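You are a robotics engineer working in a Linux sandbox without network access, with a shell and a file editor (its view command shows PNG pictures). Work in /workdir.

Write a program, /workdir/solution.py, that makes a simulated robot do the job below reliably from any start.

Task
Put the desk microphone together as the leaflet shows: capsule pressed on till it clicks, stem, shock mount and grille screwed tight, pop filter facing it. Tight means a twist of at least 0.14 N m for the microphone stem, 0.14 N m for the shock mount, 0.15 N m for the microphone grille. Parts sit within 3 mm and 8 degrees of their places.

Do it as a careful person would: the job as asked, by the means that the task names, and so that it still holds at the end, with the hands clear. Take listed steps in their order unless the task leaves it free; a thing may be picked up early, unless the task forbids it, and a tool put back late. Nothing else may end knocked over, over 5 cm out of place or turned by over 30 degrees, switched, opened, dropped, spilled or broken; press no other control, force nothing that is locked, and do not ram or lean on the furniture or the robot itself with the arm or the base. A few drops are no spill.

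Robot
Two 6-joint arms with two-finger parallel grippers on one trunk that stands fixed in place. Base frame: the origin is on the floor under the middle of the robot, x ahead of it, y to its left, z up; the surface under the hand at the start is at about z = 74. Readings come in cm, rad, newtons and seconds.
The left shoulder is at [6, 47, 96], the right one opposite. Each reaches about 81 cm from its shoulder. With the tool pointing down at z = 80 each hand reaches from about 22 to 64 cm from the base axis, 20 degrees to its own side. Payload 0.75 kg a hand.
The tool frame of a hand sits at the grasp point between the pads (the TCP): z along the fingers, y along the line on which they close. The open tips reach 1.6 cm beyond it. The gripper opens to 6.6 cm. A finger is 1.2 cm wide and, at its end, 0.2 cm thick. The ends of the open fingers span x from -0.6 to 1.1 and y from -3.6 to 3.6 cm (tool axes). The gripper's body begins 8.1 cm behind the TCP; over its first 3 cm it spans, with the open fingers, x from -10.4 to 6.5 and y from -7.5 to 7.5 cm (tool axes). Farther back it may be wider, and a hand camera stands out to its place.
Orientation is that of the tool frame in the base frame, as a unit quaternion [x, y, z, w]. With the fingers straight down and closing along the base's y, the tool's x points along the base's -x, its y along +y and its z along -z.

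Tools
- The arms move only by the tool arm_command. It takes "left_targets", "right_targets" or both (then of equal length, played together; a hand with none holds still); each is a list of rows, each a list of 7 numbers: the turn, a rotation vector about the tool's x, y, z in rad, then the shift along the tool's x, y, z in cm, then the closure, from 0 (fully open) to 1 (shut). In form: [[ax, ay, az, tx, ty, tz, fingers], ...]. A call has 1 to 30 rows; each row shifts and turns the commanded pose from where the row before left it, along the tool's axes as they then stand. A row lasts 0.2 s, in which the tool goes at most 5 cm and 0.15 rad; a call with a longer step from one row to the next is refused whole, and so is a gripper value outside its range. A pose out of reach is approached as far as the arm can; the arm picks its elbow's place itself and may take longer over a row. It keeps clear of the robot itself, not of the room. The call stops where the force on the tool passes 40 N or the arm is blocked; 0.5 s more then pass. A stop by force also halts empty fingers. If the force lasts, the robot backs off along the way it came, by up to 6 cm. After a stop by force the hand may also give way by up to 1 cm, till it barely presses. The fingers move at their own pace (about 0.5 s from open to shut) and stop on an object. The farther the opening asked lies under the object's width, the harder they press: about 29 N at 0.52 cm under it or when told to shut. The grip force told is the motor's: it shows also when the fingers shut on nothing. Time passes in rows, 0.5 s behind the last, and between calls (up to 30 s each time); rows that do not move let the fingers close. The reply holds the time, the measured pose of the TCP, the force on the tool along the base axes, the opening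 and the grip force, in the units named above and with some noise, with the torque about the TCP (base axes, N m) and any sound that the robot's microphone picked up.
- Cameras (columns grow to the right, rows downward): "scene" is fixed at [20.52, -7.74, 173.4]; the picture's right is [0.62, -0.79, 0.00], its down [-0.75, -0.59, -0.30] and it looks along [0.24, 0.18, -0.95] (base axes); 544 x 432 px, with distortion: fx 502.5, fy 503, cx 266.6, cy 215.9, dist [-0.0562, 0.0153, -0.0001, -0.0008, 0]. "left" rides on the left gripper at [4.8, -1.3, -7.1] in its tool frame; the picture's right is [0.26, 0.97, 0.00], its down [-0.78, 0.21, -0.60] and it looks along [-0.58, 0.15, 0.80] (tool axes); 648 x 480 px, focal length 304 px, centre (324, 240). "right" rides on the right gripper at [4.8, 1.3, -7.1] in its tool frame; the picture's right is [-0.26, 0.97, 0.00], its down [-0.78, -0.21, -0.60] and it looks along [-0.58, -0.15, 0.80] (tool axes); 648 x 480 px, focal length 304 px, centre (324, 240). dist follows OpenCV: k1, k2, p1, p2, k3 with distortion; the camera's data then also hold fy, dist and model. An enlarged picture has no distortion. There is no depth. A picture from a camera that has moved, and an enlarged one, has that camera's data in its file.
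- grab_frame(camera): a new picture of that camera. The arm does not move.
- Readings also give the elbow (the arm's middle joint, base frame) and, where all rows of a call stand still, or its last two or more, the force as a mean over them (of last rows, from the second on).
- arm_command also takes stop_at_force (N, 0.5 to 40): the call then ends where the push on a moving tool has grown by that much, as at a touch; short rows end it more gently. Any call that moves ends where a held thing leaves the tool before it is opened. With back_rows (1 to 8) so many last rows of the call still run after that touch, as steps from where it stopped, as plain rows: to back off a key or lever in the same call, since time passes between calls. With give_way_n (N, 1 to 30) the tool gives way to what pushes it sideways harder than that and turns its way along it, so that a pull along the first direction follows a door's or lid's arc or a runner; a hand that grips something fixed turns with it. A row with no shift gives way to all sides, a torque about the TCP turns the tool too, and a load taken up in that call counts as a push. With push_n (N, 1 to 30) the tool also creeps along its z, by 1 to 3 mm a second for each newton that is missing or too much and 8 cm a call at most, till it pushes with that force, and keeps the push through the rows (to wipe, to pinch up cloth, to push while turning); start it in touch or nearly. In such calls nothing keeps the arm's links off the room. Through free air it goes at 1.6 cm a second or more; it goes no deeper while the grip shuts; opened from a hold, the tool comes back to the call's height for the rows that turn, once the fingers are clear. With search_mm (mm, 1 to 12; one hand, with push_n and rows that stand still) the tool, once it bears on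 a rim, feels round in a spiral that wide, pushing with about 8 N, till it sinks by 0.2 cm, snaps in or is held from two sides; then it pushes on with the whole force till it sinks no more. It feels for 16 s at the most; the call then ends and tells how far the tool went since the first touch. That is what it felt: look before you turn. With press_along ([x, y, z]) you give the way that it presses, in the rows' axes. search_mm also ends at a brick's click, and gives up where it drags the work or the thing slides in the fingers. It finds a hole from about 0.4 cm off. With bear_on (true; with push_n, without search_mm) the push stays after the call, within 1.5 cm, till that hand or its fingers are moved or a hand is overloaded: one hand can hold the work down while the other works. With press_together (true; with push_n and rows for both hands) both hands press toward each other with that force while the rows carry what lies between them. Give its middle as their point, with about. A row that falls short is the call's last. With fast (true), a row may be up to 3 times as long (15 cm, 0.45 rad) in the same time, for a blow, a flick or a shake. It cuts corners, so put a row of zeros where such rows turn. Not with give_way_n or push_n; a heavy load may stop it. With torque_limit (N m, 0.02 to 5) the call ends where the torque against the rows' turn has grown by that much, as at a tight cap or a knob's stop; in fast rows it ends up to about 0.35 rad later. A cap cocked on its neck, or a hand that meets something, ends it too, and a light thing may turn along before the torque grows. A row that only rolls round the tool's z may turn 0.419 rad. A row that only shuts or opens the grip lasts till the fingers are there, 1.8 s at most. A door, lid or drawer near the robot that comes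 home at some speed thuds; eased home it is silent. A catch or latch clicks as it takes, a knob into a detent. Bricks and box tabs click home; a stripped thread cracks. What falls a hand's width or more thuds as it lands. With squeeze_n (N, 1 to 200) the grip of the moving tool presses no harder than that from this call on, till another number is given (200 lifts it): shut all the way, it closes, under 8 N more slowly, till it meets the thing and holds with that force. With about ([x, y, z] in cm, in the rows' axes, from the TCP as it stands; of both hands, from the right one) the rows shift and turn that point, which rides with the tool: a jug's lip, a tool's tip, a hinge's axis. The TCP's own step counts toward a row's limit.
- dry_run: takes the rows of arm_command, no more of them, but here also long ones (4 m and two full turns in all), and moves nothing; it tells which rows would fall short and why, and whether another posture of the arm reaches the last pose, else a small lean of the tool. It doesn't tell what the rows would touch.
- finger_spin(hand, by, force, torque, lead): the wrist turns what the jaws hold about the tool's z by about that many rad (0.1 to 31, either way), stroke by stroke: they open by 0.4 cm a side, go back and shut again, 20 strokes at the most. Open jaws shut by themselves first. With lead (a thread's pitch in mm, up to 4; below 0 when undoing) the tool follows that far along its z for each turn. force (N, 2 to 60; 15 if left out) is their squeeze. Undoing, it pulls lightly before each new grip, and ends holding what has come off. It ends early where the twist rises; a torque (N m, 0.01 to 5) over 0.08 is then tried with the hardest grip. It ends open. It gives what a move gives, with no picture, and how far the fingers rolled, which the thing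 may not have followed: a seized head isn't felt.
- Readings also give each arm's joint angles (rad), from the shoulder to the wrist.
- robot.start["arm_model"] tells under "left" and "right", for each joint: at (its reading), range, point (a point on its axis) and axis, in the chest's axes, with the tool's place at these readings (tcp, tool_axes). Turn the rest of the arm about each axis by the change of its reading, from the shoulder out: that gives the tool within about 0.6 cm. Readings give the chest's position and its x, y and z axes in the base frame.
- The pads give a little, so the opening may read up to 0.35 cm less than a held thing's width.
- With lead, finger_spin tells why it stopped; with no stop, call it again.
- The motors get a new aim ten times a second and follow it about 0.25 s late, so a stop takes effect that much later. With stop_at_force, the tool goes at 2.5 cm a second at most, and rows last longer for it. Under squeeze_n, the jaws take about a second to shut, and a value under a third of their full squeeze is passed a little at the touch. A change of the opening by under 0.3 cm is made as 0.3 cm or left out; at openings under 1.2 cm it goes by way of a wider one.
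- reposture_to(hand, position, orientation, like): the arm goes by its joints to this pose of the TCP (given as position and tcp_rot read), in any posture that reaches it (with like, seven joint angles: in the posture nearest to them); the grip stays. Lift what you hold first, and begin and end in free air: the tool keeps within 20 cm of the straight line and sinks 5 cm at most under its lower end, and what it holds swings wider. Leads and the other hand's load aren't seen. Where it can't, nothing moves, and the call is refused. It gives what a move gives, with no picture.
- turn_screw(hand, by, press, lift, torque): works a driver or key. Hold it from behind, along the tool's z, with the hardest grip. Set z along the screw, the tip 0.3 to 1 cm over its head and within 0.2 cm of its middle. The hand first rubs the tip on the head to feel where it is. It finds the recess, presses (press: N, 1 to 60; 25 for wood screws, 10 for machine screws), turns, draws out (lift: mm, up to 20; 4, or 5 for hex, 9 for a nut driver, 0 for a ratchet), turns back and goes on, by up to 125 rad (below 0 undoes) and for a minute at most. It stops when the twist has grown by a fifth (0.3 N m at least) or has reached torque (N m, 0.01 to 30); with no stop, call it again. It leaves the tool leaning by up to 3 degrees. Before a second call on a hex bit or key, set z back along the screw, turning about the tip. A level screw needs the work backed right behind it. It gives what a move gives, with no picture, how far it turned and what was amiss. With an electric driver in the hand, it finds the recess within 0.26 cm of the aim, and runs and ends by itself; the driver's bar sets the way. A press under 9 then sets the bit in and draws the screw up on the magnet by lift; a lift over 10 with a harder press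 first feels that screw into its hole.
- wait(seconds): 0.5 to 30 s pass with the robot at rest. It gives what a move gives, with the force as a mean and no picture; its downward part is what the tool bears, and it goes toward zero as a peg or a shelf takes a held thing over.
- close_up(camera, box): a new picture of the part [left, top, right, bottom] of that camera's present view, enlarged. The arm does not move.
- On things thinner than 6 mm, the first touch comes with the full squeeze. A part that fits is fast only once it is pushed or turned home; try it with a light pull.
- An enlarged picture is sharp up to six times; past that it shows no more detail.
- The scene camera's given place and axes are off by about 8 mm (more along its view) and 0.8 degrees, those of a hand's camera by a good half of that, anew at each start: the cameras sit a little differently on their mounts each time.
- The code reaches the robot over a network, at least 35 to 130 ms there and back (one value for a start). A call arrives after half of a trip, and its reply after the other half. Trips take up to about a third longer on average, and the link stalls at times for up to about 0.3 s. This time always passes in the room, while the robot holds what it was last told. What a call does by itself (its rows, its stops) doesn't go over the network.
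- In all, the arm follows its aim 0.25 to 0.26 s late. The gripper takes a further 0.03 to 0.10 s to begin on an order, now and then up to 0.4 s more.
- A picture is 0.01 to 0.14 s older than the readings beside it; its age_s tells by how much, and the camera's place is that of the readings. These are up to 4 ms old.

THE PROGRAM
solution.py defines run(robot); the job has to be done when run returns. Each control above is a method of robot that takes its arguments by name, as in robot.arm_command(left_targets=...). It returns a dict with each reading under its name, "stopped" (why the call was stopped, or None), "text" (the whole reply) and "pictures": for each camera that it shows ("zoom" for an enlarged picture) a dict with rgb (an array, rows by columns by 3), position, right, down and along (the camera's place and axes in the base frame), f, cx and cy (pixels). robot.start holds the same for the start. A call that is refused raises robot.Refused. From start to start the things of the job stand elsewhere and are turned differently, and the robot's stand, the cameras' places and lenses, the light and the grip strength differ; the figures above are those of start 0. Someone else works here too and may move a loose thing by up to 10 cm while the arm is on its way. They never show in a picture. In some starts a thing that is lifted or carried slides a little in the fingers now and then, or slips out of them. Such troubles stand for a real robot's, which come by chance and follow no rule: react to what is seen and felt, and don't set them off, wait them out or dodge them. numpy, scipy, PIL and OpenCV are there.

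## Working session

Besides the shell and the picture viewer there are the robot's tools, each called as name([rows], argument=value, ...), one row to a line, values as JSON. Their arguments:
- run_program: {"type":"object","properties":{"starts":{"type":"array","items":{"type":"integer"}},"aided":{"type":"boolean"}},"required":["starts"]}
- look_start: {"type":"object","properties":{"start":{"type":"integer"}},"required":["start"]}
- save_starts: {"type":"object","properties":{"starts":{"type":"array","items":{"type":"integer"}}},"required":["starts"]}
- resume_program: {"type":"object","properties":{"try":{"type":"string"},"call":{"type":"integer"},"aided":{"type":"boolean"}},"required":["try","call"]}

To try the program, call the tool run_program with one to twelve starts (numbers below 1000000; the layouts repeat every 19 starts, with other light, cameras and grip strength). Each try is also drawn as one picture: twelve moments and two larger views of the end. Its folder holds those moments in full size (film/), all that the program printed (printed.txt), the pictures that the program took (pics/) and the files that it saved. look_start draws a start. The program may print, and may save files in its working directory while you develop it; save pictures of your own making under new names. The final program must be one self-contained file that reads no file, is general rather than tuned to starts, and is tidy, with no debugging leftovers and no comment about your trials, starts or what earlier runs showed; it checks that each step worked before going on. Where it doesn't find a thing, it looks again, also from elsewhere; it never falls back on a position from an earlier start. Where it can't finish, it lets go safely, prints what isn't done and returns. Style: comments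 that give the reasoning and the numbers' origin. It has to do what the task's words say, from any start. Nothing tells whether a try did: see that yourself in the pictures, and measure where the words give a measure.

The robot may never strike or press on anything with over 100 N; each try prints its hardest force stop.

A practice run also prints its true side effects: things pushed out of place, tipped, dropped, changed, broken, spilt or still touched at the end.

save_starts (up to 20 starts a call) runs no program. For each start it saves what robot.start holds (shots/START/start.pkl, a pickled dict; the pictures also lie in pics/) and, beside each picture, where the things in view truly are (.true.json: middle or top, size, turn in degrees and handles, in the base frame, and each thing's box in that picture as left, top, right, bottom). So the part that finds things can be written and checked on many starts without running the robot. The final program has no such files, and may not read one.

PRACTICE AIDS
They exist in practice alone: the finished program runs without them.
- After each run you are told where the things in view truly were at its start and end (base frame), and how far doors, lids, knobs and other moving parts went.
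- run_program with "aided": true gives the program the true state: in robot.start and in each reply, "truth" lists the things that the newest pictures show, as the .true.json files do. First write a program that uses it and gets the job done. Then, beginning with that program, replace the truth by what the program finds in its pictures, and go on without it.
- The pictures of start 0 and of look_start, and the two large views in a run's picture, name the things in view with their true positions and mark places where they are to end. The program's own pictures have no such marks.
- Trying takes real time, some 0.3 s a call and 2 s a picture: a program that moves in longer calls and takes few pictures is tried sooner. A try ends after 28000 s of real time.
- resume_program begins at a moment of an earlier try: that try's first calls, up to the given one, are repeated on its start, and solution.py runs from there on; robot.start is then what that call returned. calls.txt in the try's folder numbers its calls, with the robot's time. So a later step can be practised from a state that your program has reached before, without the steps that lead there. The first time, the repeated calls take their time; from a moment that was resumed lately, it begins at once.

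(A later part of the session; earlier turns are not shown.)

```bash
cd /workdir; ls; wc -l src/*.py; cat mk.sh; cat last.sh; cat dev/wrap.py
```

```text
dev
last.sh
mk.sh
mont.py
pics
runs
shots
solution.py
src
start0
sub.py
tmp
   94 src/a_head.py
  154 src/b_shapes.py
  298 src/c_vision.py
  274 src/d_arm.py
  177 src/e_cell.py
  269 src/f_plan.py
  127 src/g_hand.py
   92 src/gather.py
  181 src/h_join.py
  151 src/i_job.py
 1817 total
#!/bin/bash
# mk.sh [final | RUN CALL [extra.py]]
cd /workdir; cat src/[a-i]_*.py > solution.py
if [ "$1" != final ]; then cat dev/wrap.py >> solution.py
  if [ -n "$1" ]; then echo "RESUME=('$1',$2,True)" >> solution.py; [ -n "$3" ] && cat $3 >> solution.py; else echo "RESUME=None" >> solution.py; fi
fi
python3 -c "import solution" ; rm -f log.txt
d=$(ls -d runs/* | tail -1); echo $d; tail -n ${1:-60} $d/log.txt | cut -c1-${2:-260}


# ======== DEV WRAPPER
import pickle, time, os, sys, glob, traceback, resource
np.set_printoptions(suppress=True, linewidth=220, precision=2)
LOG = open('log.txt', 'w')
class Dev: calls = 0; t = 0; truth = {}; fits = []; pics = []; n = 0; job = None; cpu0 = time.process_time(); t0 = time.time()
def log(*a): print(f'{Dev.calls:4d} {Dev.t:5.0f}', *a, file=LOG, flush=True)
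NAMES={'microphone base':'base','microphone stem':'stem','shock mount':'mount','microphone body':'body','microphone capsule':'capsule','microphone grille':'grille','foam windshield':'foam','pop filter post':'post','pop filter':'filter','peg board':'board'}
def truth_pose(t):
    T = turn(UP * t['yaw'] * DEG) @ turn(Y * t['tilt'] * DEG); return placed(T, t['centre'] - T[:3, 2] * t['size'][2] / 2)
def tr(n):
    t = Dev.truth.get(n); return t and (t['centre'], t['yaw'], t['tilt'])
def err(n, T):
    t = Dev.truth.get(n)
    return None if t is None else (apply(T, UP * t['size'][2] / 2) - t['centre']).round(2)
class Proxy:
    def __init__(s, r): s.r = r; s.start = r.start; s.Refused = r.Refused
    def __getattr__(s, k):
        f = getattr(s.r, k)
        def call(**kw):
            r = f(**kw); Dev.calls += 1; Dev.t = r.get('time', Dev.t)
            if 'pictures' in r and r['pictures']:
                Dev.truth = {NAMES[t['name']]: t for t in r.get('truth') or [] if t['name'] in NAMES}; Dev.n += 1
            if r.get('stopped') and 'torque grew' not in r['stopped']: log('   STOP', r['stopped'][:150])
            if r.get('heard'): log('   HEARD', r['heard'])
            return r
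        return call
def draw(pic, solids, T, size=300):
    o = (255 * (pic.smooth / 255) ** .7).astype('u1')
    uv = pic.outline(solids, T, 4 / pic.scale(T[:3, 3]))[1]
    if not len(uv): return cv2.resize(o, (size, size))
    c = (uv.min(0) + uv.max(0)) / 2; k = min(3, .75 * size / np.ptp(uv, axis=0).max().clip(1))
    o = cv2.warpAffine(o, np.c_[np.eye(2) * k, size / 2 - k * c], (size, size), flags=cv2.INTER_CUBIC)
    for u in (uv - c) * k + size / 2: cv2.circle(o, tuple((u * 16).astype(int).tolist()), 12, (255, 0, 0), -1, cv2.LINE_AA, 4)
    return o
_bf = best_fit
def best_fit(picture, solids, guess, sigma, *a, **k):
    f = _bf(picture, solids, guess, sigma, *a, **k); n = next((n for n in SHAPES if SHAPES[n] is solids), 'built'); who = sys._getframe(1).f_code.co_name
    d = difference(guess, f.pose); m = 'base' if n == 'built' else n; tag = f'{Dev.calls:04d}_{who}_{n}'
    log(f'   {who} {n} q{f.quality:.2f} d', (d[:3] / DEG).round(1), d[3:], 'err', err(m, f.pose), 'tilt', Dev.truth.get(m, {}).get('tilt'), 'pic', Dev.n)
    os.makedirs('fits', exist_ok=True); im = draw(picture, solids, f.pose); cv2.putText(im, f'{tag} {f.quality:.2f}', (3, 12), 0, .42, (255, 255, 0), 1, cv2.LINE_AA); cv2.imwrite(f'fits/{tag}.jpg', im[..., ::-1])
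    pickle.dump(dict(n=Dev.n, f=picture.focal, c=picture.centre, pose=picture.pose, name=n, guess=guess, sigma=sigma, a=a, k=k, fit=f.pose, truth=Dev.truth, fast=list(Dev.job.fast),
        blockers=[(next(((m, i) for m in SHAPES for i, x in enumerate(SHAPES[m]) if x is s), None) or ('finger', [x for _, x in FINGERS].index(s)), T) for s, T in picture.blockers]), open(f'fits/{tag}.pkl', 'wb'))
    return f
def desc(w):
    T = w.pose @ w.grasp.tool; return f"{w.arm.side[0]} lean{np.degrees(np.arcsin(-T[2,0])):.0f} c{w.cost:.1f} at{w.pose[:3,3].round(1)} q{w.arm.chain.angles(T).round(1)}"
def checkpoint(job, tag):
    r = job.robot; job.robot = job.left.robot = job.right.robot = None
    F = job.calibration.fingers; job.calibration.fingers = {}
    class P(pickle.Pickler):
        def reducer_override(s, o):
            return (str, ('@' + o.__name__,)) if False else NotImplemented
        def persistent_id(s, o): return o.__name__ if isinstance(o, type) and globals().get(o.__name__) is o and o.__module__ == __name__ else None
    P(open(f'state_{Dev.calls}.pkl', 'wb')).dump(job); job.robot = job.left.robot = job.right.robot = r; job.calibration.fingers = F
    log('CHECKPOINT', tag, f'cpu {time.process_time()-Dev.cpu0:.0f} real {time.time()-Dev.t0:.0f} mem {resource.getrusage(0).ru_maxrss>>10}')
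def hook(cls, name, before=None, after=None):
    f = getattr(cls, name, None)
    if f is None: return
    def g(self, *a, **k):
        if before: before(self, *a, **k)
        r = f(self, *a, **k)
        if after: after(self, r, *a, **k)
        return r
    setattr(cls, name, g)
def show_poses(j, *a, **k):
    j.robot.grab_frame(camera='scene') if AIDED else 0
    log('poses', *[f'{n}{j.poses[n][:2,3].round()}{"" if j.poses[n][2,2]>.9 else "L"}:{err(n, j.poses[n])}' for n in j.poses], 'others', len(j.others))
AIDED = False
hook(Job, 'calibrate', after=lambda j, r, *a: log('calibrated', len(j.calibration.sightings), 'rms', j.calibration.misfit(np.r_[j.left.errors, j.right.errors, np.ravel(j.calibration.bases)])[:6*len(j.calibration.sightings)].std().round(2), *[(a.errors[:6] / DEG).round(1) for a in j.arms], err('base', j.calibration.base())))
hook(Job, 'explore', after=lambda j, r: (show_poses(j), checkpoint(j, 'explored')))
hook(Job, 'survey', before=lambda j, *a: checkpoint(j, 'survey'), after=show_poses)
hook(Job, 'choose_site', after=lambda j, r: log('site', apply(j.site, STUD)))
hook(Job, 'grip', before=lambda j, n, w: (checkpoint(j, 'grip ' + n), log('GRIP', n, desc(w))), after=lambda j, r, n, w: log('   gap', w.arm.read('finger_gap')))
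hook(Job, 'put', before=lambda j, w: log('PUT', desc(w)))
hook(Job, 'insert', before=lambda j, n, w: log('INSERT', n, desc(w)))
hook(Job, 'fasten', before=lambda j, n: (checkpoint(j, 'fasten ' + n)))
hook(Job, 'tap', after=lambda j, r, arm, goal, spot, rim, deep: log('   tap', spot[:2], 'at', (arm.pose - goal)[:3, 3], 'F', arm.read('force')))
hook(Job, 'let_go', before=lambda j, arm, *a: log('   let go', arm.side, arm.load, arm.load and (arm.pose @ arm.held)[:3, 3], 'F', arm.read('force')))
TW = []
hook(Job, 'twist', after=lambda j, r, arm: TW.append(round(float(r), 2)))
hook(Job, 'stroke', after=lambda j, r, arm: (log('   stroke', r, f'end {-np.dot(arm.read("wrist_torque"), arm.pose[:3, 2]):.2f} roll {arm.q[5]:.2f} gap', arm.read('finger_gap'), arm.pose[:3, 3], 'F', arm.read('force'), TW), TW.clear()))
hook(Job, 'recover', before=lambda j, *a: log('TROUBLE', *a))
_init = Trouble.__init__
def _trouble(s, *a): _init(s, *a); log('!! trouble:', *a)
Trouble.__init__ = _trouble
hook(Job, '__init__', after=lambda j, r, robot: setattr(Dev, 'job', j))
_run = run
def run(robot):
    global AIDED
    AIDED = 'truth' in robot.start
    proxy = Proxy(robot)
    try:
        if RESUME:
            class U(pickle.Unpickler):
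                def persistent_load(s, n): return globals()[n]
            job = Dev.job = U(open(f'/workdir/runs/{RESUME[0]}/state_{RESUME[1]}.pkl', 'rb')).load(); Dev.calls = RESUME[1]; AIDED = RESUME[2]; job.explored = True
            job.robot = job.left.robot = job.right.robot = proxy
            resumed(job)
        else:
            _run(proxy)
    except BaseException:
        log(traceback.format_exc()[-1500:])
    log('END', Dev.job.fast, f'cpu {time.process_time()-Dev.cpu0:.0f} real {time.time()-Dev.t0:.0f} mem {resource.getrusage(0).ru_maxrss>>10}')
def resumed(job): job.persist()
```

```bash
cd /workdir; cat src/a_head.py src/b_shapes.py
```

```text
"""Put the desk microphone together, in the leaflet's order.

The scene camera finds the parts. Each arm then calibrates itself on pictures of the base, because its
readings are off by degrees and the joints take a part from about 0.15 cm only. The base is slid to where
the right hand can stand upright over it. Each part is then fetched, measured in the fingers, felt onto
its seat, screwed or pressed home, and looked at again.

Units: cm, rad, N. A pose is a 4 x 4 matrix in the base frame.
"""
import collections
import contextlib
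import copy
import itertools
import math

import cv2
import numpy as np
from scipy.ndimage import binary_erosion, distance_transform_edt
from scipy.optimize import least_squares
from scipy.spatial import ConvexHull, KDTree
from scipy.spatial.transform import Rotation

TABLE = 74.0
X, Y, UP = np.eye(3)
DEG = np.pi / 180


class Trouble(Exception):
    """A step did not go as planned; the caller looks again and retries."""


# ---------------------------------------------------------------- poses

def shift(vector):
    T = np.eye(4)
    T[:3, 3] = vector
    return T


def turn(vector):
    T = np.eye(4)
    T[:3, :3] = cv2.Rodrigues(np.asarray(vector, float))[0]
    return T


def inverse(T):
    return np.linalg.inv(T)


def apply(T, points):
    return np.asarray(points, float) @ T[:3, :3].T + T[:3, 3]


def placed(T, position):
    """The orientation of T at another position."""
    return shift(position - T[:3, 3]) @ T


def difference(A, B):
    """Turn (about A's origin) and shift that take pose A to pose B, in base axes."""
    return np.r_[Rotation.from_matrix(B[:3, :3] @ A[:3, :3].T).as_rotvec(), B[:3, 3] - A[:3, 3]]


def nudged(T, change):
    """The reverse of difference."""
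    return placed(turn(change[:3]) @ T, T[:3, 3] + change[3:])


def aligning(a, b):
    """The least turn that takes direction a to direction b."""
    axis = np.cross(a, b)
    return turn(axis / (norm(axis) + 1e-12) * np.arctan2(norm(axis), a @ b))


def norm(vectors):
    return np.sqrt(np.einsum("...i,...i", vectors, vectors))


def bearing(vector):
    return np.arctan2(vector[..., 1], vector[..., 0])


def wrapped(angle, period=2 * np.pi):
    return (angle + period / 2) % period - period / 2


def hand_pose(heading, lean=0.0):
    """Fingers down with the tool's -x along heading, then leaning toward it (which lowers the camera)."""
    return turn(UP * heading) @ turn(Y * (np.pi - lean))


def grid(xs, ys):
    return np.stack(np.meshgrid(xs, ys, [0.0], indexing="ij"), -1).reshape(-1, 3)


# ---------------------------------------------------------------- shapes

class Solid:
    """A convex piece of a thing, with what is needed to draw its edges and to hide others."""

    def __init__(self, corners):
        self.corners = np.asarray(corners, float)
        self.centre = self.corners.mean(0)
        self.radius = norm(self.corners - self.centre).max()
        hull = ConvexHull(self.corners)
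        planes = hull.equations
        self.planes = np.unique(planes.round(5), axis=0)
        face, side = np.nonzero(hull.neighbors > np.arange(len(planes))[:, None])
        faces = planes[np.c_[face, hull.neighbors[face, side]]]
        ends = hull.simplices[face[:, None], (side[:, None] + [1, 2]) % 3]
        bend = (faces[:, 0, :3] * faces[:, 1, :3]).sum(1)
        real = bend < 0.99999
        self.edges, self.faces = self.corners[ends[real]], faces[real]
        self.sharp = bend[real] < 0.8  # flatter bends are facets of a round face and don't show

    def moved(self, T):
        return Solid(apply(T, self.corners))

    def distance(self, points):
        """How far outside the points lie, at the least."""
        return (np.inner(self.planes[:, :3], points).T + self.planes[:, 3]).T.max(0)

    def skin(self):
        """Points all over the surface, at most 1 cm apart."""
        ticks = [np.linspace(a, b, int(b - a) + 2) for a, b in zip(self.corners.min(0), self.corners.max(0))]
        points = np.array(list(itertools.product(*ticks)))
        points = np.r_[self.corners, points[abs(self.distance(points) + 0.45) < 0.5]]
        return points[np.unique((points / 0.7).round(), axis=0, return_index=True)[1]]

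    def hides(self, eye, points):
        """Which points lie behind this solid; it is shrunk a little so as not to hide its own edges."""
        normals, offsets = self.planes[:, :3], self.planes[:, 3] + 0.02
        a, b = normals @ eye + offsets, points @ normals.T + offsets
        crossing = a / (a - b + 1e-12)
        enters = np.where((a > 0) & (b < 0), crossing, 0).max(1)
        leaves = np.where((a < 0) & (b > 0), crossing, 1).min(1)
        return ~((a > 0) & (b >= 0)).any(1) & (enters < leaves)


def lathe(profile, y=0.0):
    angles = np.arange(32) * np.pi / 16
    return Solid([(r * np.cos(a), y + r * np.sin(a), z) for r, z in profile for a in angles])


def rod(radius, low, high, y=0.0):
    return lathe([(radius, low), (radius, high)], y)


def dome(radius, low, high):
    return [(0.3 + (radius - 0.3) * np.cos(a), low + (high - low) * np.sin(a)) for a in np.linspace(0, np.pi / 2, 7)]


def slab(half_x, half_y, levels, radius=0.0, y=0.0):
    """A block with upright edges rounded to radius; each level is (inset, height)."""
    return Solid([(sx * (half_x - radius - inset + radius * np.cos(a)),
                   y + sy * (half_y - radius - inset + radius * np.sin(a)), z)
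                  for inset, z in levels for a in np.linspace(0, np.pi / 2, 7) for sx in (-1, 1) for sy in (-1, 1)])


def square_peg(low, high, y=0.0):
    return slab(0.4, 0.4, [(0, low), (0, high - 0.2), (0.1, high)], y=y)


def disc(radius, half):
    angles = np.arange(48) * np.pi / 24
    return Solid([(radius * np.cos(a), y, 6 + radius * np.sin(a)) for a in angles for y in (-half, half)])


def outline(solids, eye, spacing):
    """Points along the edges that show from eye, and the edges' directions there."""
    points, directions = [], []
    for solid in solids:
        front = solid.faces[..., :3] @ eye + solid.faces[..., 3] > 0
        edges = solid.edges[(front[:, 0] != front[:, 1]) | (solid.sharp & front.all(1))]
        spans = edges[:, 1] - edges[:, 0]
        run = np.r_[0, np.cumsum(norm(spans))]
        at = np.arange(spacing / 2, run[-1], spacing)
        k = np.searchsorted(run, at) - 1
        directions.append(spans[k] / norm(spans[k])[:, None])
        points.append(edges[k, 0] + directions[-1] * (at - run[k])[:, None])
    points, directions = np.concatenate(points), np.concatenate(directions)
    seen = ~np.any([solid.hides(eye, points) for solid in solids], 0)
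    return points[seen], directions[seen]


# All sizes were fitted to the edges in hand-camera pictures. A part's origin is the middle of its underside.
STUD = np.array([0, 1.65, 0])  # the microphone's axis on the base
PEG = np.array([0, -4.98, 0])  # the post's axis on the base
SHAPES = {
    "base": [slab(5.47, 7.13, [(0, 0.07), (0, 1.06), (0.04, 1.14), (0.12, 1.18)], 2.18),
             lathe([(1.79, 1.18), (1.39, 2.03)], STUD[1]),
             lathe([(0.33, 2.03), (0.33, 3.0), (0.26, 3.1)], STUD[1]), square_peg(1.18, 2.7, PEG[1])],
    "stem": [rod(1.35, 0.03, 1.28), rod(0.91, 1.28, 3.65), lathe([(0.35, 3.65), (0.35, 4.45), (0.28, 4.55)])],
    "mount": [rod(1.63, 0.07, 1.37), lathe([(2.45, 1.37), (2.77, 2.4), (2.77, 3.2), (2.45, 4.33)]),
              rod(2.13, 4.33, 4.335)],
    "body": [rod(2.1, 0.07, 5.49), rod(2.1, 5.49, 5.92), rod(2.1, 5.92, 7.74),
             lathe([(1.73, 7.74), (1.73, 8.18), (1.62, 8.38)]), lathe([(0.27, 8.38), (0.27, 8.87), (0.19, 9.07)])],
    "capsule": [lathe([(1.05, 0.07), (1.05, 1.54), (0.89, 1.83)]), rod(0.75, 1.83, 1.835)],
    "grille": [lathe([(2.1, 0.07)] + dome(2.1, 3.17, 4.46))],
    "foam": [lathe([(2.83, 0.07)] + dome(2.83, 3.86, 5.73))],
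    "post": [slab(0.88, 0.88, [(0, 0.04), (0, 2.13)]), rod(0.58, 2.13, 9.81), rod(0.78, 9.81, 10.19), square_peg(10.19, 11.67)],
    "filter": [slab(0.87, 0.87, [(0, 0.04), (0, 2.01)]), disc(3.97, 0.39), disc(3.48, 0.395)],
    "board": [slab(8, 3, [(0, 0.07), (0, 1.08)])],
}

# At first the post and the filter stand on the board's pegs; the three are looked for as one shape.
RACKED = {"board": np.eye(4), "post": shift([-5, 0, 1.25]), "filter": shift([3.5, 0, 1.25])}
SHAPES["rack"] = [solid.moved(T) for name, T in RACKED.items() for solid in SHAPES[name]]
CORNERS = {name: np.concatenate([solid.corners for solid in solids]) for name, solids in SHAPES.items()}
HEIGHT = {name: corners[:, 2].max() for name, corners in CORNERS.items()}
RADIUS = {name: norm(corners[:, :2]).max() for name, corners in CORNERS.items()}
SKIN = {name: np.concatenate([solid.skin() for solid in solids]) for name, solids in SHAPES.items()}
ROUND = ("stem", "mount", "body", "capsule", "grille", "foam")

# Each part's median brightness, blueness and redness (logs of ratios to the table's), and how much they
# vary. The body's polished top turns white where it mirrors the lamp; the mount's sides mirror the table.
TINTS = {"base": (-0.7, 0.39, -0.13), "rack": (-0.65, -0.05, 0.05), "board": (-0.5, -0.1, 0.08),
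         "stem": (-0.3, 0.23, -0.08),
         "mount": (-1.35, 0.22, -0.06), "body": (-0.1, 0.0, -0.03), "capsule": (-0.75, -0.25, 0.01),
         "grille": (-0.4, 0.25, -0.08), "foam": (-0.5, 1.28, -0.5), "post": (-0.85, 0.0, 0.02), "filter": (-1.0, 0.25, -0.08)}
TINT_SPREAD = {name: (0.6, 0.28, 0.1) if name in ("body", "mount") else (0.35, 0.2, 0.08) for name in TINTS}

# One finger, from its pad outward (y), as four cross-sections from the tip to the gripper's body.
FINGER = np.array([[(x, y, z) for x in xs for y in (-0.08, back)] for xs, back, z in (
    ((0, 1.2), 0.2, 1.6), ((-0.55, 1.9), 0.9, -1.5), ((-1.0, 2.6), 2.0, -3.7), ((-1.8, 2.6), 2.4, -8))])
FINGERS = [(side, Solid(FINGER[k:k + 2].reshape(-1, 3) * [1, side, 1])) for side in (-1, 1) for k in range(3)]
# The lines that outline an open finger in its hand's pictures: the tip, the pad's far edge and the back.
FINGER_LINES = np.array([[(0.2, 3.23, 1.56), (0.9, 3.23, 1.56)], [(0.05, 3.23, 1.4), (-0.4, 3.23, -1.05)],
                         [(1.21, 2.95, 1.4), (1.74, 3.84, -1.05)]])
# The gripper's rail, camera and motor block, from the robot's description and from pictures of it.
GRIPPER = [Solid(list(itertools.product(*spans))) for spans in (
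    ((-2.8, 2.8), (-7.5, 7.5), (-11.5, -8.1)), ((2.8, 6.8), (-3, 3), (-12, -6.8)), ((-10.4, 2.8), (-3.5, 3.5), (-15, -10.2)))]
GRIPPER_SKIN = np.concatenate([np.linspace(*solid.edges.swapaxes(0, 1), 6).reshape(-1, 3) for solid in GRIPPER])


def finger_pieces(tool, gap):
    """The solids of a hand's fingers, each with its pose."""
    return [(solid, tool @ shift(Y * side * gap / 2)) for side, solid in FINGERS]


def middle(name, T):
    return apply(T, UP * HEIGHT[name] / 2)


def resting(name, spot, heading=0.0, tilt=0.0):
    """The part's pose on the table with its middle over spot, its axis tipped toward heading."""
    T = turn(UP * heading) @ turn(Y * tilt)
    return shift(np.r_[spot[:2] - middle(name, T)[:2], TABLE + 0.07 - apply(T, CORNERS[name])[:, 2].min()]) @ T
```

```bash
cd /workdir; cat src/c_vision.py
```

```text
# ---------------------------------------------------------------- pictures

DESK = grid(np.arange(26, 66, 2), np.arange(-44, 30, 2)) + UP * TABLE  # mostly bare table


def camera_pose(data):
    T = shift(data["position"])
    T[:3, :3] = Rotation.from_matrix(np.c_[data["right"], data["down"], data["along"]]).as_matrix()
    return T


def dimness(colours):
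    """A gain that lifts edges on dark parts to about the strength of those on bright ones."""
    return 8 / np.sqrt(colours.mean(-1) + 4)


class Picture:
    """A pinhole picture, its camera's pose, and the solids (with their poses) known to be in the way."""

    def __init__(self, data, pose, blockers=()):
        self.pose, self.blockers = pose, list(blockers)
        self.focal, self.centre = data["f"], np.array([data["cx"], data["cy"]])
        self.size = np.array(data["rgb"].shape[1::-1])
        self.smooth = cv2.GaussianBlur(data["rgb"].astype("f4"), (0, 0), 1.0)

        # The strength of the edges that face each of eight directions, capped so that all clear ones count alike.
        across, down = (cv2.Sobel(self.smooth, -1, *order) / 8 for order in ((1, 0), (0, 1)))
        gain = dimness(self.smooth)
        along = [norm(across * math.cos(k * np.pi / 8) + down * math.sin(k * np.pi / 8)) * gain for k in range(8)]
        self.facing = [cv2.dilate(np.clip((along[k] - 0.7 * along[k - 4] - 1) * 64, 0, 255).astype(np.uint8), None)
                       for k in range(8)]

        # Each pixel's brightness, blueness and redness, as logs of ratios to the table's colour.
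        logs, pixels = np.log(self.smooth + 4), self.project(DESK)
        seen = self.inside(pixels) & ~self.blocked(DESK, self.blockers)
        table = np.median(self.lookup(logs, pixels[seen]) if seen.any() else logs.reshape(-1, 3), 0)
        self.tints = (logs - table) @ np.array([[1 / 3, -1, 1], [1 / 3, 0, -1], [1 / 3, 1, 0]], "f4")
        self.bare = (abs(self.tints - [-0.15, -0.02, 0]) < [0.5, 0.13, 0.065]).all(-1)  # the table, lit or shaded

    @property
    def eye(self):
        return self.pose[:3, 3]

    def project(self, points):
        local = (points - self.eye) @ self.pose[:3, :3]
        return self.focal * local[..., :2] / np.maximum(local[..., 2:], 0.1) + self.centre

    def ray(self, pixel):
        return self.pose[:3, :3] @ np.r_[(pixel - self.centre) / self.focal, 1]

    def onto(self, pixel, height):
        """The point at that height which the pixel shows (a far one if it looks upward)."""
        ray = self.ray(pixel)
        return self.eye + ray * (height - self.eye[2]) / min(ray[2], -1e-3)

    def scale(self, point):
        """Pixels per cm at that point."""
        return self.focal / norm(point - self.eye)

    def inside(self, pixels, border=3):
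        return ((pixels > border) & (pixels < self.size - 1 - border)).all(-1)

    def lookup(self, image, pixels):
        pixels = np.clip(pixels + 0.5, 0, self.size - 1).astype(int)
        return image[pixels[..., 1], pixels[..., 0]]

    def blocked(self, points, blockers):
        hidden, rays = np.zeros(len(points), bool), points - self.eye
        rays /= norm(rays)[:, None]
        for solid, T in blockers:
            towards = apply(T, solid.centre) - self.eye
            close = towards @ towards - (rays @ towards) ** 2 < solid.radius ** 2
            if close.any():
                back = inverse(T)
                hidden[close] |= solid.hides(apply(back, self.eye), apply(back, points[close]))
        return hidden

    def behind(self, pieces):
        """The same picture, with these solids in the way too."""
        other = copy.copy(self)
        other.blockers = self.blockers + pieces
        return other

    def shows(self, name, T):
        """Whether most of the part would be in view at that pose."""
        points = apply(T, SKIN[name][::len(SKIN[name]) // 20])
        return (self.inside(self.project(points)) & ~self.blocked(points, self.blockers)).mean() > 0.6

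    def mask(self, pieces):
        """The pixels covered by these solids, each with its pose."""
        mask = np.zeros(self.size[::-1], np.uint8)
        for solid, T in pieces:
            corners = apply(T, solid.corners)
            if ((corners - self.eye) @ self.pose[:3, 2]).max() > 1:
                cv2.fillConvexPoly(mask, cv2.convexHull(self.project(corners).round().astype("i4")), 1)
        return mask

    def outline(self, solids, T, spacing):
        """The visible edge points of a shape at pose T, their pixels and the edges' normals in the picture."""
        points, directions = outline(solids, apply(inverse(T), self.eye), spacing)
        points = apply(T, points)
        pixels = self.project(points)
        along = self.project(points + 0.01 * directions @ T[:3, :3].T) - pixels
        normals = along[:, ::-1] * [1, -1] / (norm(along)[:, None] + 1e-9)
        seen = self.inside(pixels) & ~self.blocked(points, self.blockers)
        return points[seen], pixels[seen], normals[seen]

    def match(self, pixels, normals, radius):
        """The best mean strength of edges along an outline moved by up to radius (px), and that move."""
        width = 2 * int(radius) + 1
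        ways = np.round(np.arctan2(normals[:, 1], normals[:, 0]) * 8 / np.pi).astype(int) % 8
        scores = sum(cv2.getRectSubPix(self.facing[way], (width, width), pixel, patchType=cv2.CV_32F)
                     for way, pixel in zip(ways, pixels.round()))
        _, score, _, where = cv2.minMaxLoc(scores)
        return score / 255 / len(pixels), np.array(where) - width // 2

    def edges(self, pixels, normals, spread):
        """How far along each normal (px) the likeliest edge lies, and a weight from its strength."""
        reach = int(3 * spread) + 2
        steps = np.arange(-reach - 1, reach + 2)
        line = pixels[:, None] + normals[:, None] * steps[:, None]
        aside = (normals[:, ::-1] * [1, -1])[:, None]
        profile = sum(cv2.remap(self.smooth, (line + k * aside).astype("f4"), None, cv2.INTER_LINEAR,
                                borderMode=cv2.BORDER_REPLICATE) for k in (-1.5, 0, 1.5)) / 3
        slope = norm(profile[:, 2:] - profile[:, :-2]) / 2
        before, here, after = slope[:, :-2], slope[:, 1:-1], slope[:, 2:]
        strength = here * dimness(profile[:, 2:-2])
        peaks = (here >= after) & (here > before) & (strength > 1.5)  # the grain stays under 1.5
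        merit = peaks * np.sqrt(strength) * np.exp(-0.5 * (steps[2:-2] / spread) ** 2)
        best = np.arange(len(pixels)), merit.argmax(1)
        a, b, c = before[best], here[best], after[best]
        found = merit[best] > 0.3
        offsets = steps[2:-2][best[1]] + 0.5 * (a - c) / (a - 2 * b + c - 1e-9)
        return np.where(found, offsets, 0), found * np.minimum(strength[best] / 8, 1)


class Fit:
    """The pose near a guess at which a shape's edges lie best on a picture's.

    sigma tells how far the guess may be off: three turns about the axes of frame, then three shifts along them.
    The search begins aside of the guess, and looks for edges as far as reach (cm) at first. quality is the
    share of the visible outline that ends on an edge, information the inverse covariance that the picture gives.
    """

    def __init__(self, picture, solids, guess, sigma, reach=0.4, frame=None, aside=np.zeros(3)):
        frame = shift(guess[:3, 3]) if frame is None else frame
        to_frame = np.kron(np.eye(2), frame[:3, :3].T)
        to_frame[3:, :3] = frame[:3, :3].T @ np.cross(np.eye(3), (frame - guess)[:3, 3]).T
        prior = to_frame.T @ np.diag(1 / np.square(sigma)) @ to_frame
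        scale = picture.scale(guess[:3, 3])
        self.pose, self.quality, self.information = shift(aside) @ guess, 0.0, np.zeros((6, 6))
        close = max(1, 0.05 * scale)  # the shapes are good to about 0.05 cm
        for spread in np.geomspace(max(reach * scale, 2), 1.5 * close, 7):
            points, pixels, normals = picture.outline(solids, self.pose, 4 / scale)
            if len(points) < 10:
                return
            offsets, strengths = picture.edges(pixels, normals, spread)
            motions = [np.cross(axis, points - self.pose[:3, 3]) for axis in np.eye(3)] + list(np.eye(3))
            J = np.array([((picture.project(points + 1e-3 * m) - pixels) * normals).sum(1) / 1e-3 for m in motions]).T
            change, gone = np.zeros(6), difference(guess, self.pose)
            for _ in range(4):
                misses = offsets - J @ change
                weights = strengths / (1 + (2 * misses / spread) ** 2) ** 2 / spread ** 2
                self.information = J.T @ (J * weights[:, None])
                change = np.linalg.solve(self.information + prior, J.T @ (weights * offsets) - prior @ gone)
            self.pose = nudged(self.pose, change)
        self.quality = np.mean((abs(misses) < close) & (strengths > 0.2))


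def best_fit(picture, solids, guess, sigma, stride=0.3, frame=None):
    """The best of fits begun all round the guess: a single one may cling to the wrong one of two close edges."""
    starts = [np.zeros(3)] + [about(2, k * np.pi / 3) @ X * stride for k in range(6)]
    return max((Fit(picture, solids, guess, sigma, 0.6 * stride, frame, picture.pose[:3, :3] @ start) for start in starts),
               key=lambda fit: fit.quality)


def sighted(picture, solids, guess, span):
    """The guess, swung about the camera to where the shape's outline matches best within span (rad).

    This is for a camera whose aim is not yet known: its error moves and rolls the whole picture.
    """
    _, pixels, normals = picture.outline(solids, guess, 6 / picture.scale(guess[:3, 3]))
    if len(pixels) < 20:
        return guess
    centre = pixels.mean(0)
    _, move, roll = max(((*picture.match((pixels - centre) @ about(2, roll)[:2, :2].T * size + centre, normals,
                                         span * picture.focal), roll)
                         for roll in np.linspace(-span / 2, span / 2, 2 * int(span / 0.06) + 1)
                         for size in np.linspace(0.94, 1.06, 7)), key=lambda match: match[0])
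    ray = picture.ray(centre) / norm(picture.ray(centre))
    swing = aligning(ray, picture.ray(centre + move)) @ turn(ray * roll)
    return shift(picture.eye) @ swing @ shift(-picture.eye) @ guess


def best_match(picture, name, guess, radius):
    """How well the part's outline matches at best when shifted level by up to radius, and the pose there."""
    centre = middle(name, guess)
    _, pixels, normals = picture.outline(SHAPES[name], guess, HEIGHT[name] ** 0.5 / 5)
    if len(pixels) < 20:
        return 0, guess
    score, move = picture.match(pixels, normals, radius * picture.scale(centre))
    return score, shift(picture.onto(picture.project(centre) + move, centre[2]) - centre) @ guess


def likeness(picture, name, fit):
    """The fit's quality, lowered where the colour is wrong or there is no table round it (as in the leaflet)."""
    mask = picture.mask([(solid, fit.pose) for solid in SHAPES[name]])
    clear = picture.mask(picture.blockers) == 0
    inner = (cv2.erode(mask, None) > 0) & clear
    around = (cv2.dilate(mask, None, iterations=int(picture.scale(fit.pose[:3, 3]))) > mask) & clear
    if not inner.any() or not around.any():
        return 0
    wrong = norm((np.median(picture.tints[inner], 0) - TINTS[name]) / TINT_SPREAD[name])
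    return fit.quality * np.exp(-(wrong / 2.5) ** 2) * min(1, 0.5 + picture.bare[around].mean())


def refined(picture, name, guess, tilting=0.01):
    """The likeness and the pose of the part, fitted from a close guess."""
    fit = Fit(picture, SHAPES[name], guess, [tilting, tilting, 0.15, 0.5, 0.5, 0.15 + 2 * tilting])
    return likeness(picture, name, fit), fit.pose


def candidates(picture, name, stances, unexplained):
    """Poses at which the part may be, anywhere in the picture, in any of its stances (heading and tilt).

    The picture is searched in tiles of 4 degrees, within which the outline hardly changes.
    """
    tile, matches, fits = picture.focal / 14, [], []
    room = distance_transform_edt(~unexplained)
    for pixel in grid(*(np.arange(tile / 2, size, tile) for size in picture.size))[:, :2]:
        spot = picture.onto(pixel, TABLE + HEIGHT[name] / 3)
        if picture.lookup(room, pixel) < 0.7 * tile and 20 < spot[0] < 78 and abs(spot[1]) < 46:
            matches += [best_match(picture, name, resting(name, spot, *stance), 0.7 * tile / picture.scale(spot))
                        for stance in stances]
    for _, T in sorted(matches, key=lambda match: -match[0]):
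        if len(fits) < 12 and all(norm(difference(T, other) * [3, 3, 3, 1, 1, 1]) > 1.5 for other in fits):
            fits.append(T)
    return [T for _, T in sorted((refined(picture, name, T) for T in fits), key=lambda found: -found[0])[:5]]


class Calibration:
    """Sightings of the base and of the fingers by the hand cameras, and the arms' errors that explain them."""

    # Expected sizes: the readings are "2 to 6 degrees" off, the cameras half a degree and half a cm.
    SIGMA = np.r_[0.03, 0.012, 0.015, 0.05, 0.03, 0.05, [0.01] * 3, [0.5] * 3]

    def __init__(self, arms):
        self.arms, self.guesses, self.bases, self.sightings, self.fingers = arms, [], [], [], {}

    def new_place(self, base):
        """The base stands somewhere new, at about this pose."""
        self.guesses.append(base)
        self.bases.append(np.zeros(3))

    def base(self, index=-1, change=None):
        yaw, x, y = self.bases[index] if change is None else change
        return nudged(self.guesses[index], np.array([0, 0, yaw, x, y, 0]))

    def add_base(self, arm, picture, fit):
        axes = np.kron(np.eye(2), picture.pose[:3, :3])
        # Play in the joints adds about 0.1 degree and 0.1 cm to what the picture leaves open.
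        covariance = np.linalg.inv(axes.T @ fit.information @ axes) + np.diag([0.002 ** 2] * 3 + [0.1 ** 2] * 3)
        self.sightings.append((self.arms.index(arm), arm.q - arm.errors[:6], inverse(picture.pose) @ fit.pose,
                               np.linalg.inv(np.linalg.cholesky(covariance)), len(self.bases) - 1))
        self.solve()

    def add_fingers(self, arm, pictures):
        """In the median of pictures from many poses only the fingers stay sharp."""
        picture = copy.copy(pictures[0])
        picture.smooth = np.median([p.smooth for p in pictures], 0)
        lines = np.r_[FINGER_LINES, FINGER_LINES * [1, -1, 1]]
        points = np.linspace(lines[:, 0], lines[:, 1], 10)
        for spread in (8, 5, 3, 2):
            picture.pose = arm.on_mount(arm.errors)
            pixels = picture.project(points)
            along = np.gradient(pixels, axis=0).reshape(-1, 2)
            pixels, normals = pixels.reshape(-1, 2), along[:, ::-1] * [1, -1] / norm(along)[:, None]
            offsets, strengths = picture.edges(pixels, normals, spread)
            self.fingers[self.arms.index(arm)] = (picture, points.reshape(-1, 3), pixels + normals * offsets[:, None],
                                                  normals * strengths[:, None] / spread)
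            self.solve()

    def solve(self):
        x = least_squares(self.misfit, np.r_[self.arms[0].errors, self.arms[1].errors, np.ravel(self.bases)],
                          loss="soft_l1", f_scale=2, x_scale="jac", ftol=1e-4).x
        self.arms[0].errors, self.arms[1].errors, self.bases = x[:12], x[12:24], list(x[24:].reshape(-1, 3))

    def misfit(self, x):
        errors, changes = x[:24].reshape(2, 12), x[24:].reshape(-1, 3)
        bases = [self.base(k, change) for k, change in enumerate(changes)]
        mounts = [arm.on_mount(own) for arm, own in zip(self.arms, errors)]
        misses = [weight @ difference(seen, inverse(self.arms[k].chain.tool(q + errors[k, :6]) @ mounts[k]) @ bases[place])
                  for k, q, seen, weight, place in self.sightings]
        for k, (picture, points, pixels, normals) in self.fingers.items():
            picture.pose = mounts[k]
            misses.append(((picture.project(points) - pixels) * normals).sum(1))
        return np.concatenate([*misses, (errors / self.SIGMA).ravel(), (changes / [0.03, 1.5, 1.5]).ravel()])
```

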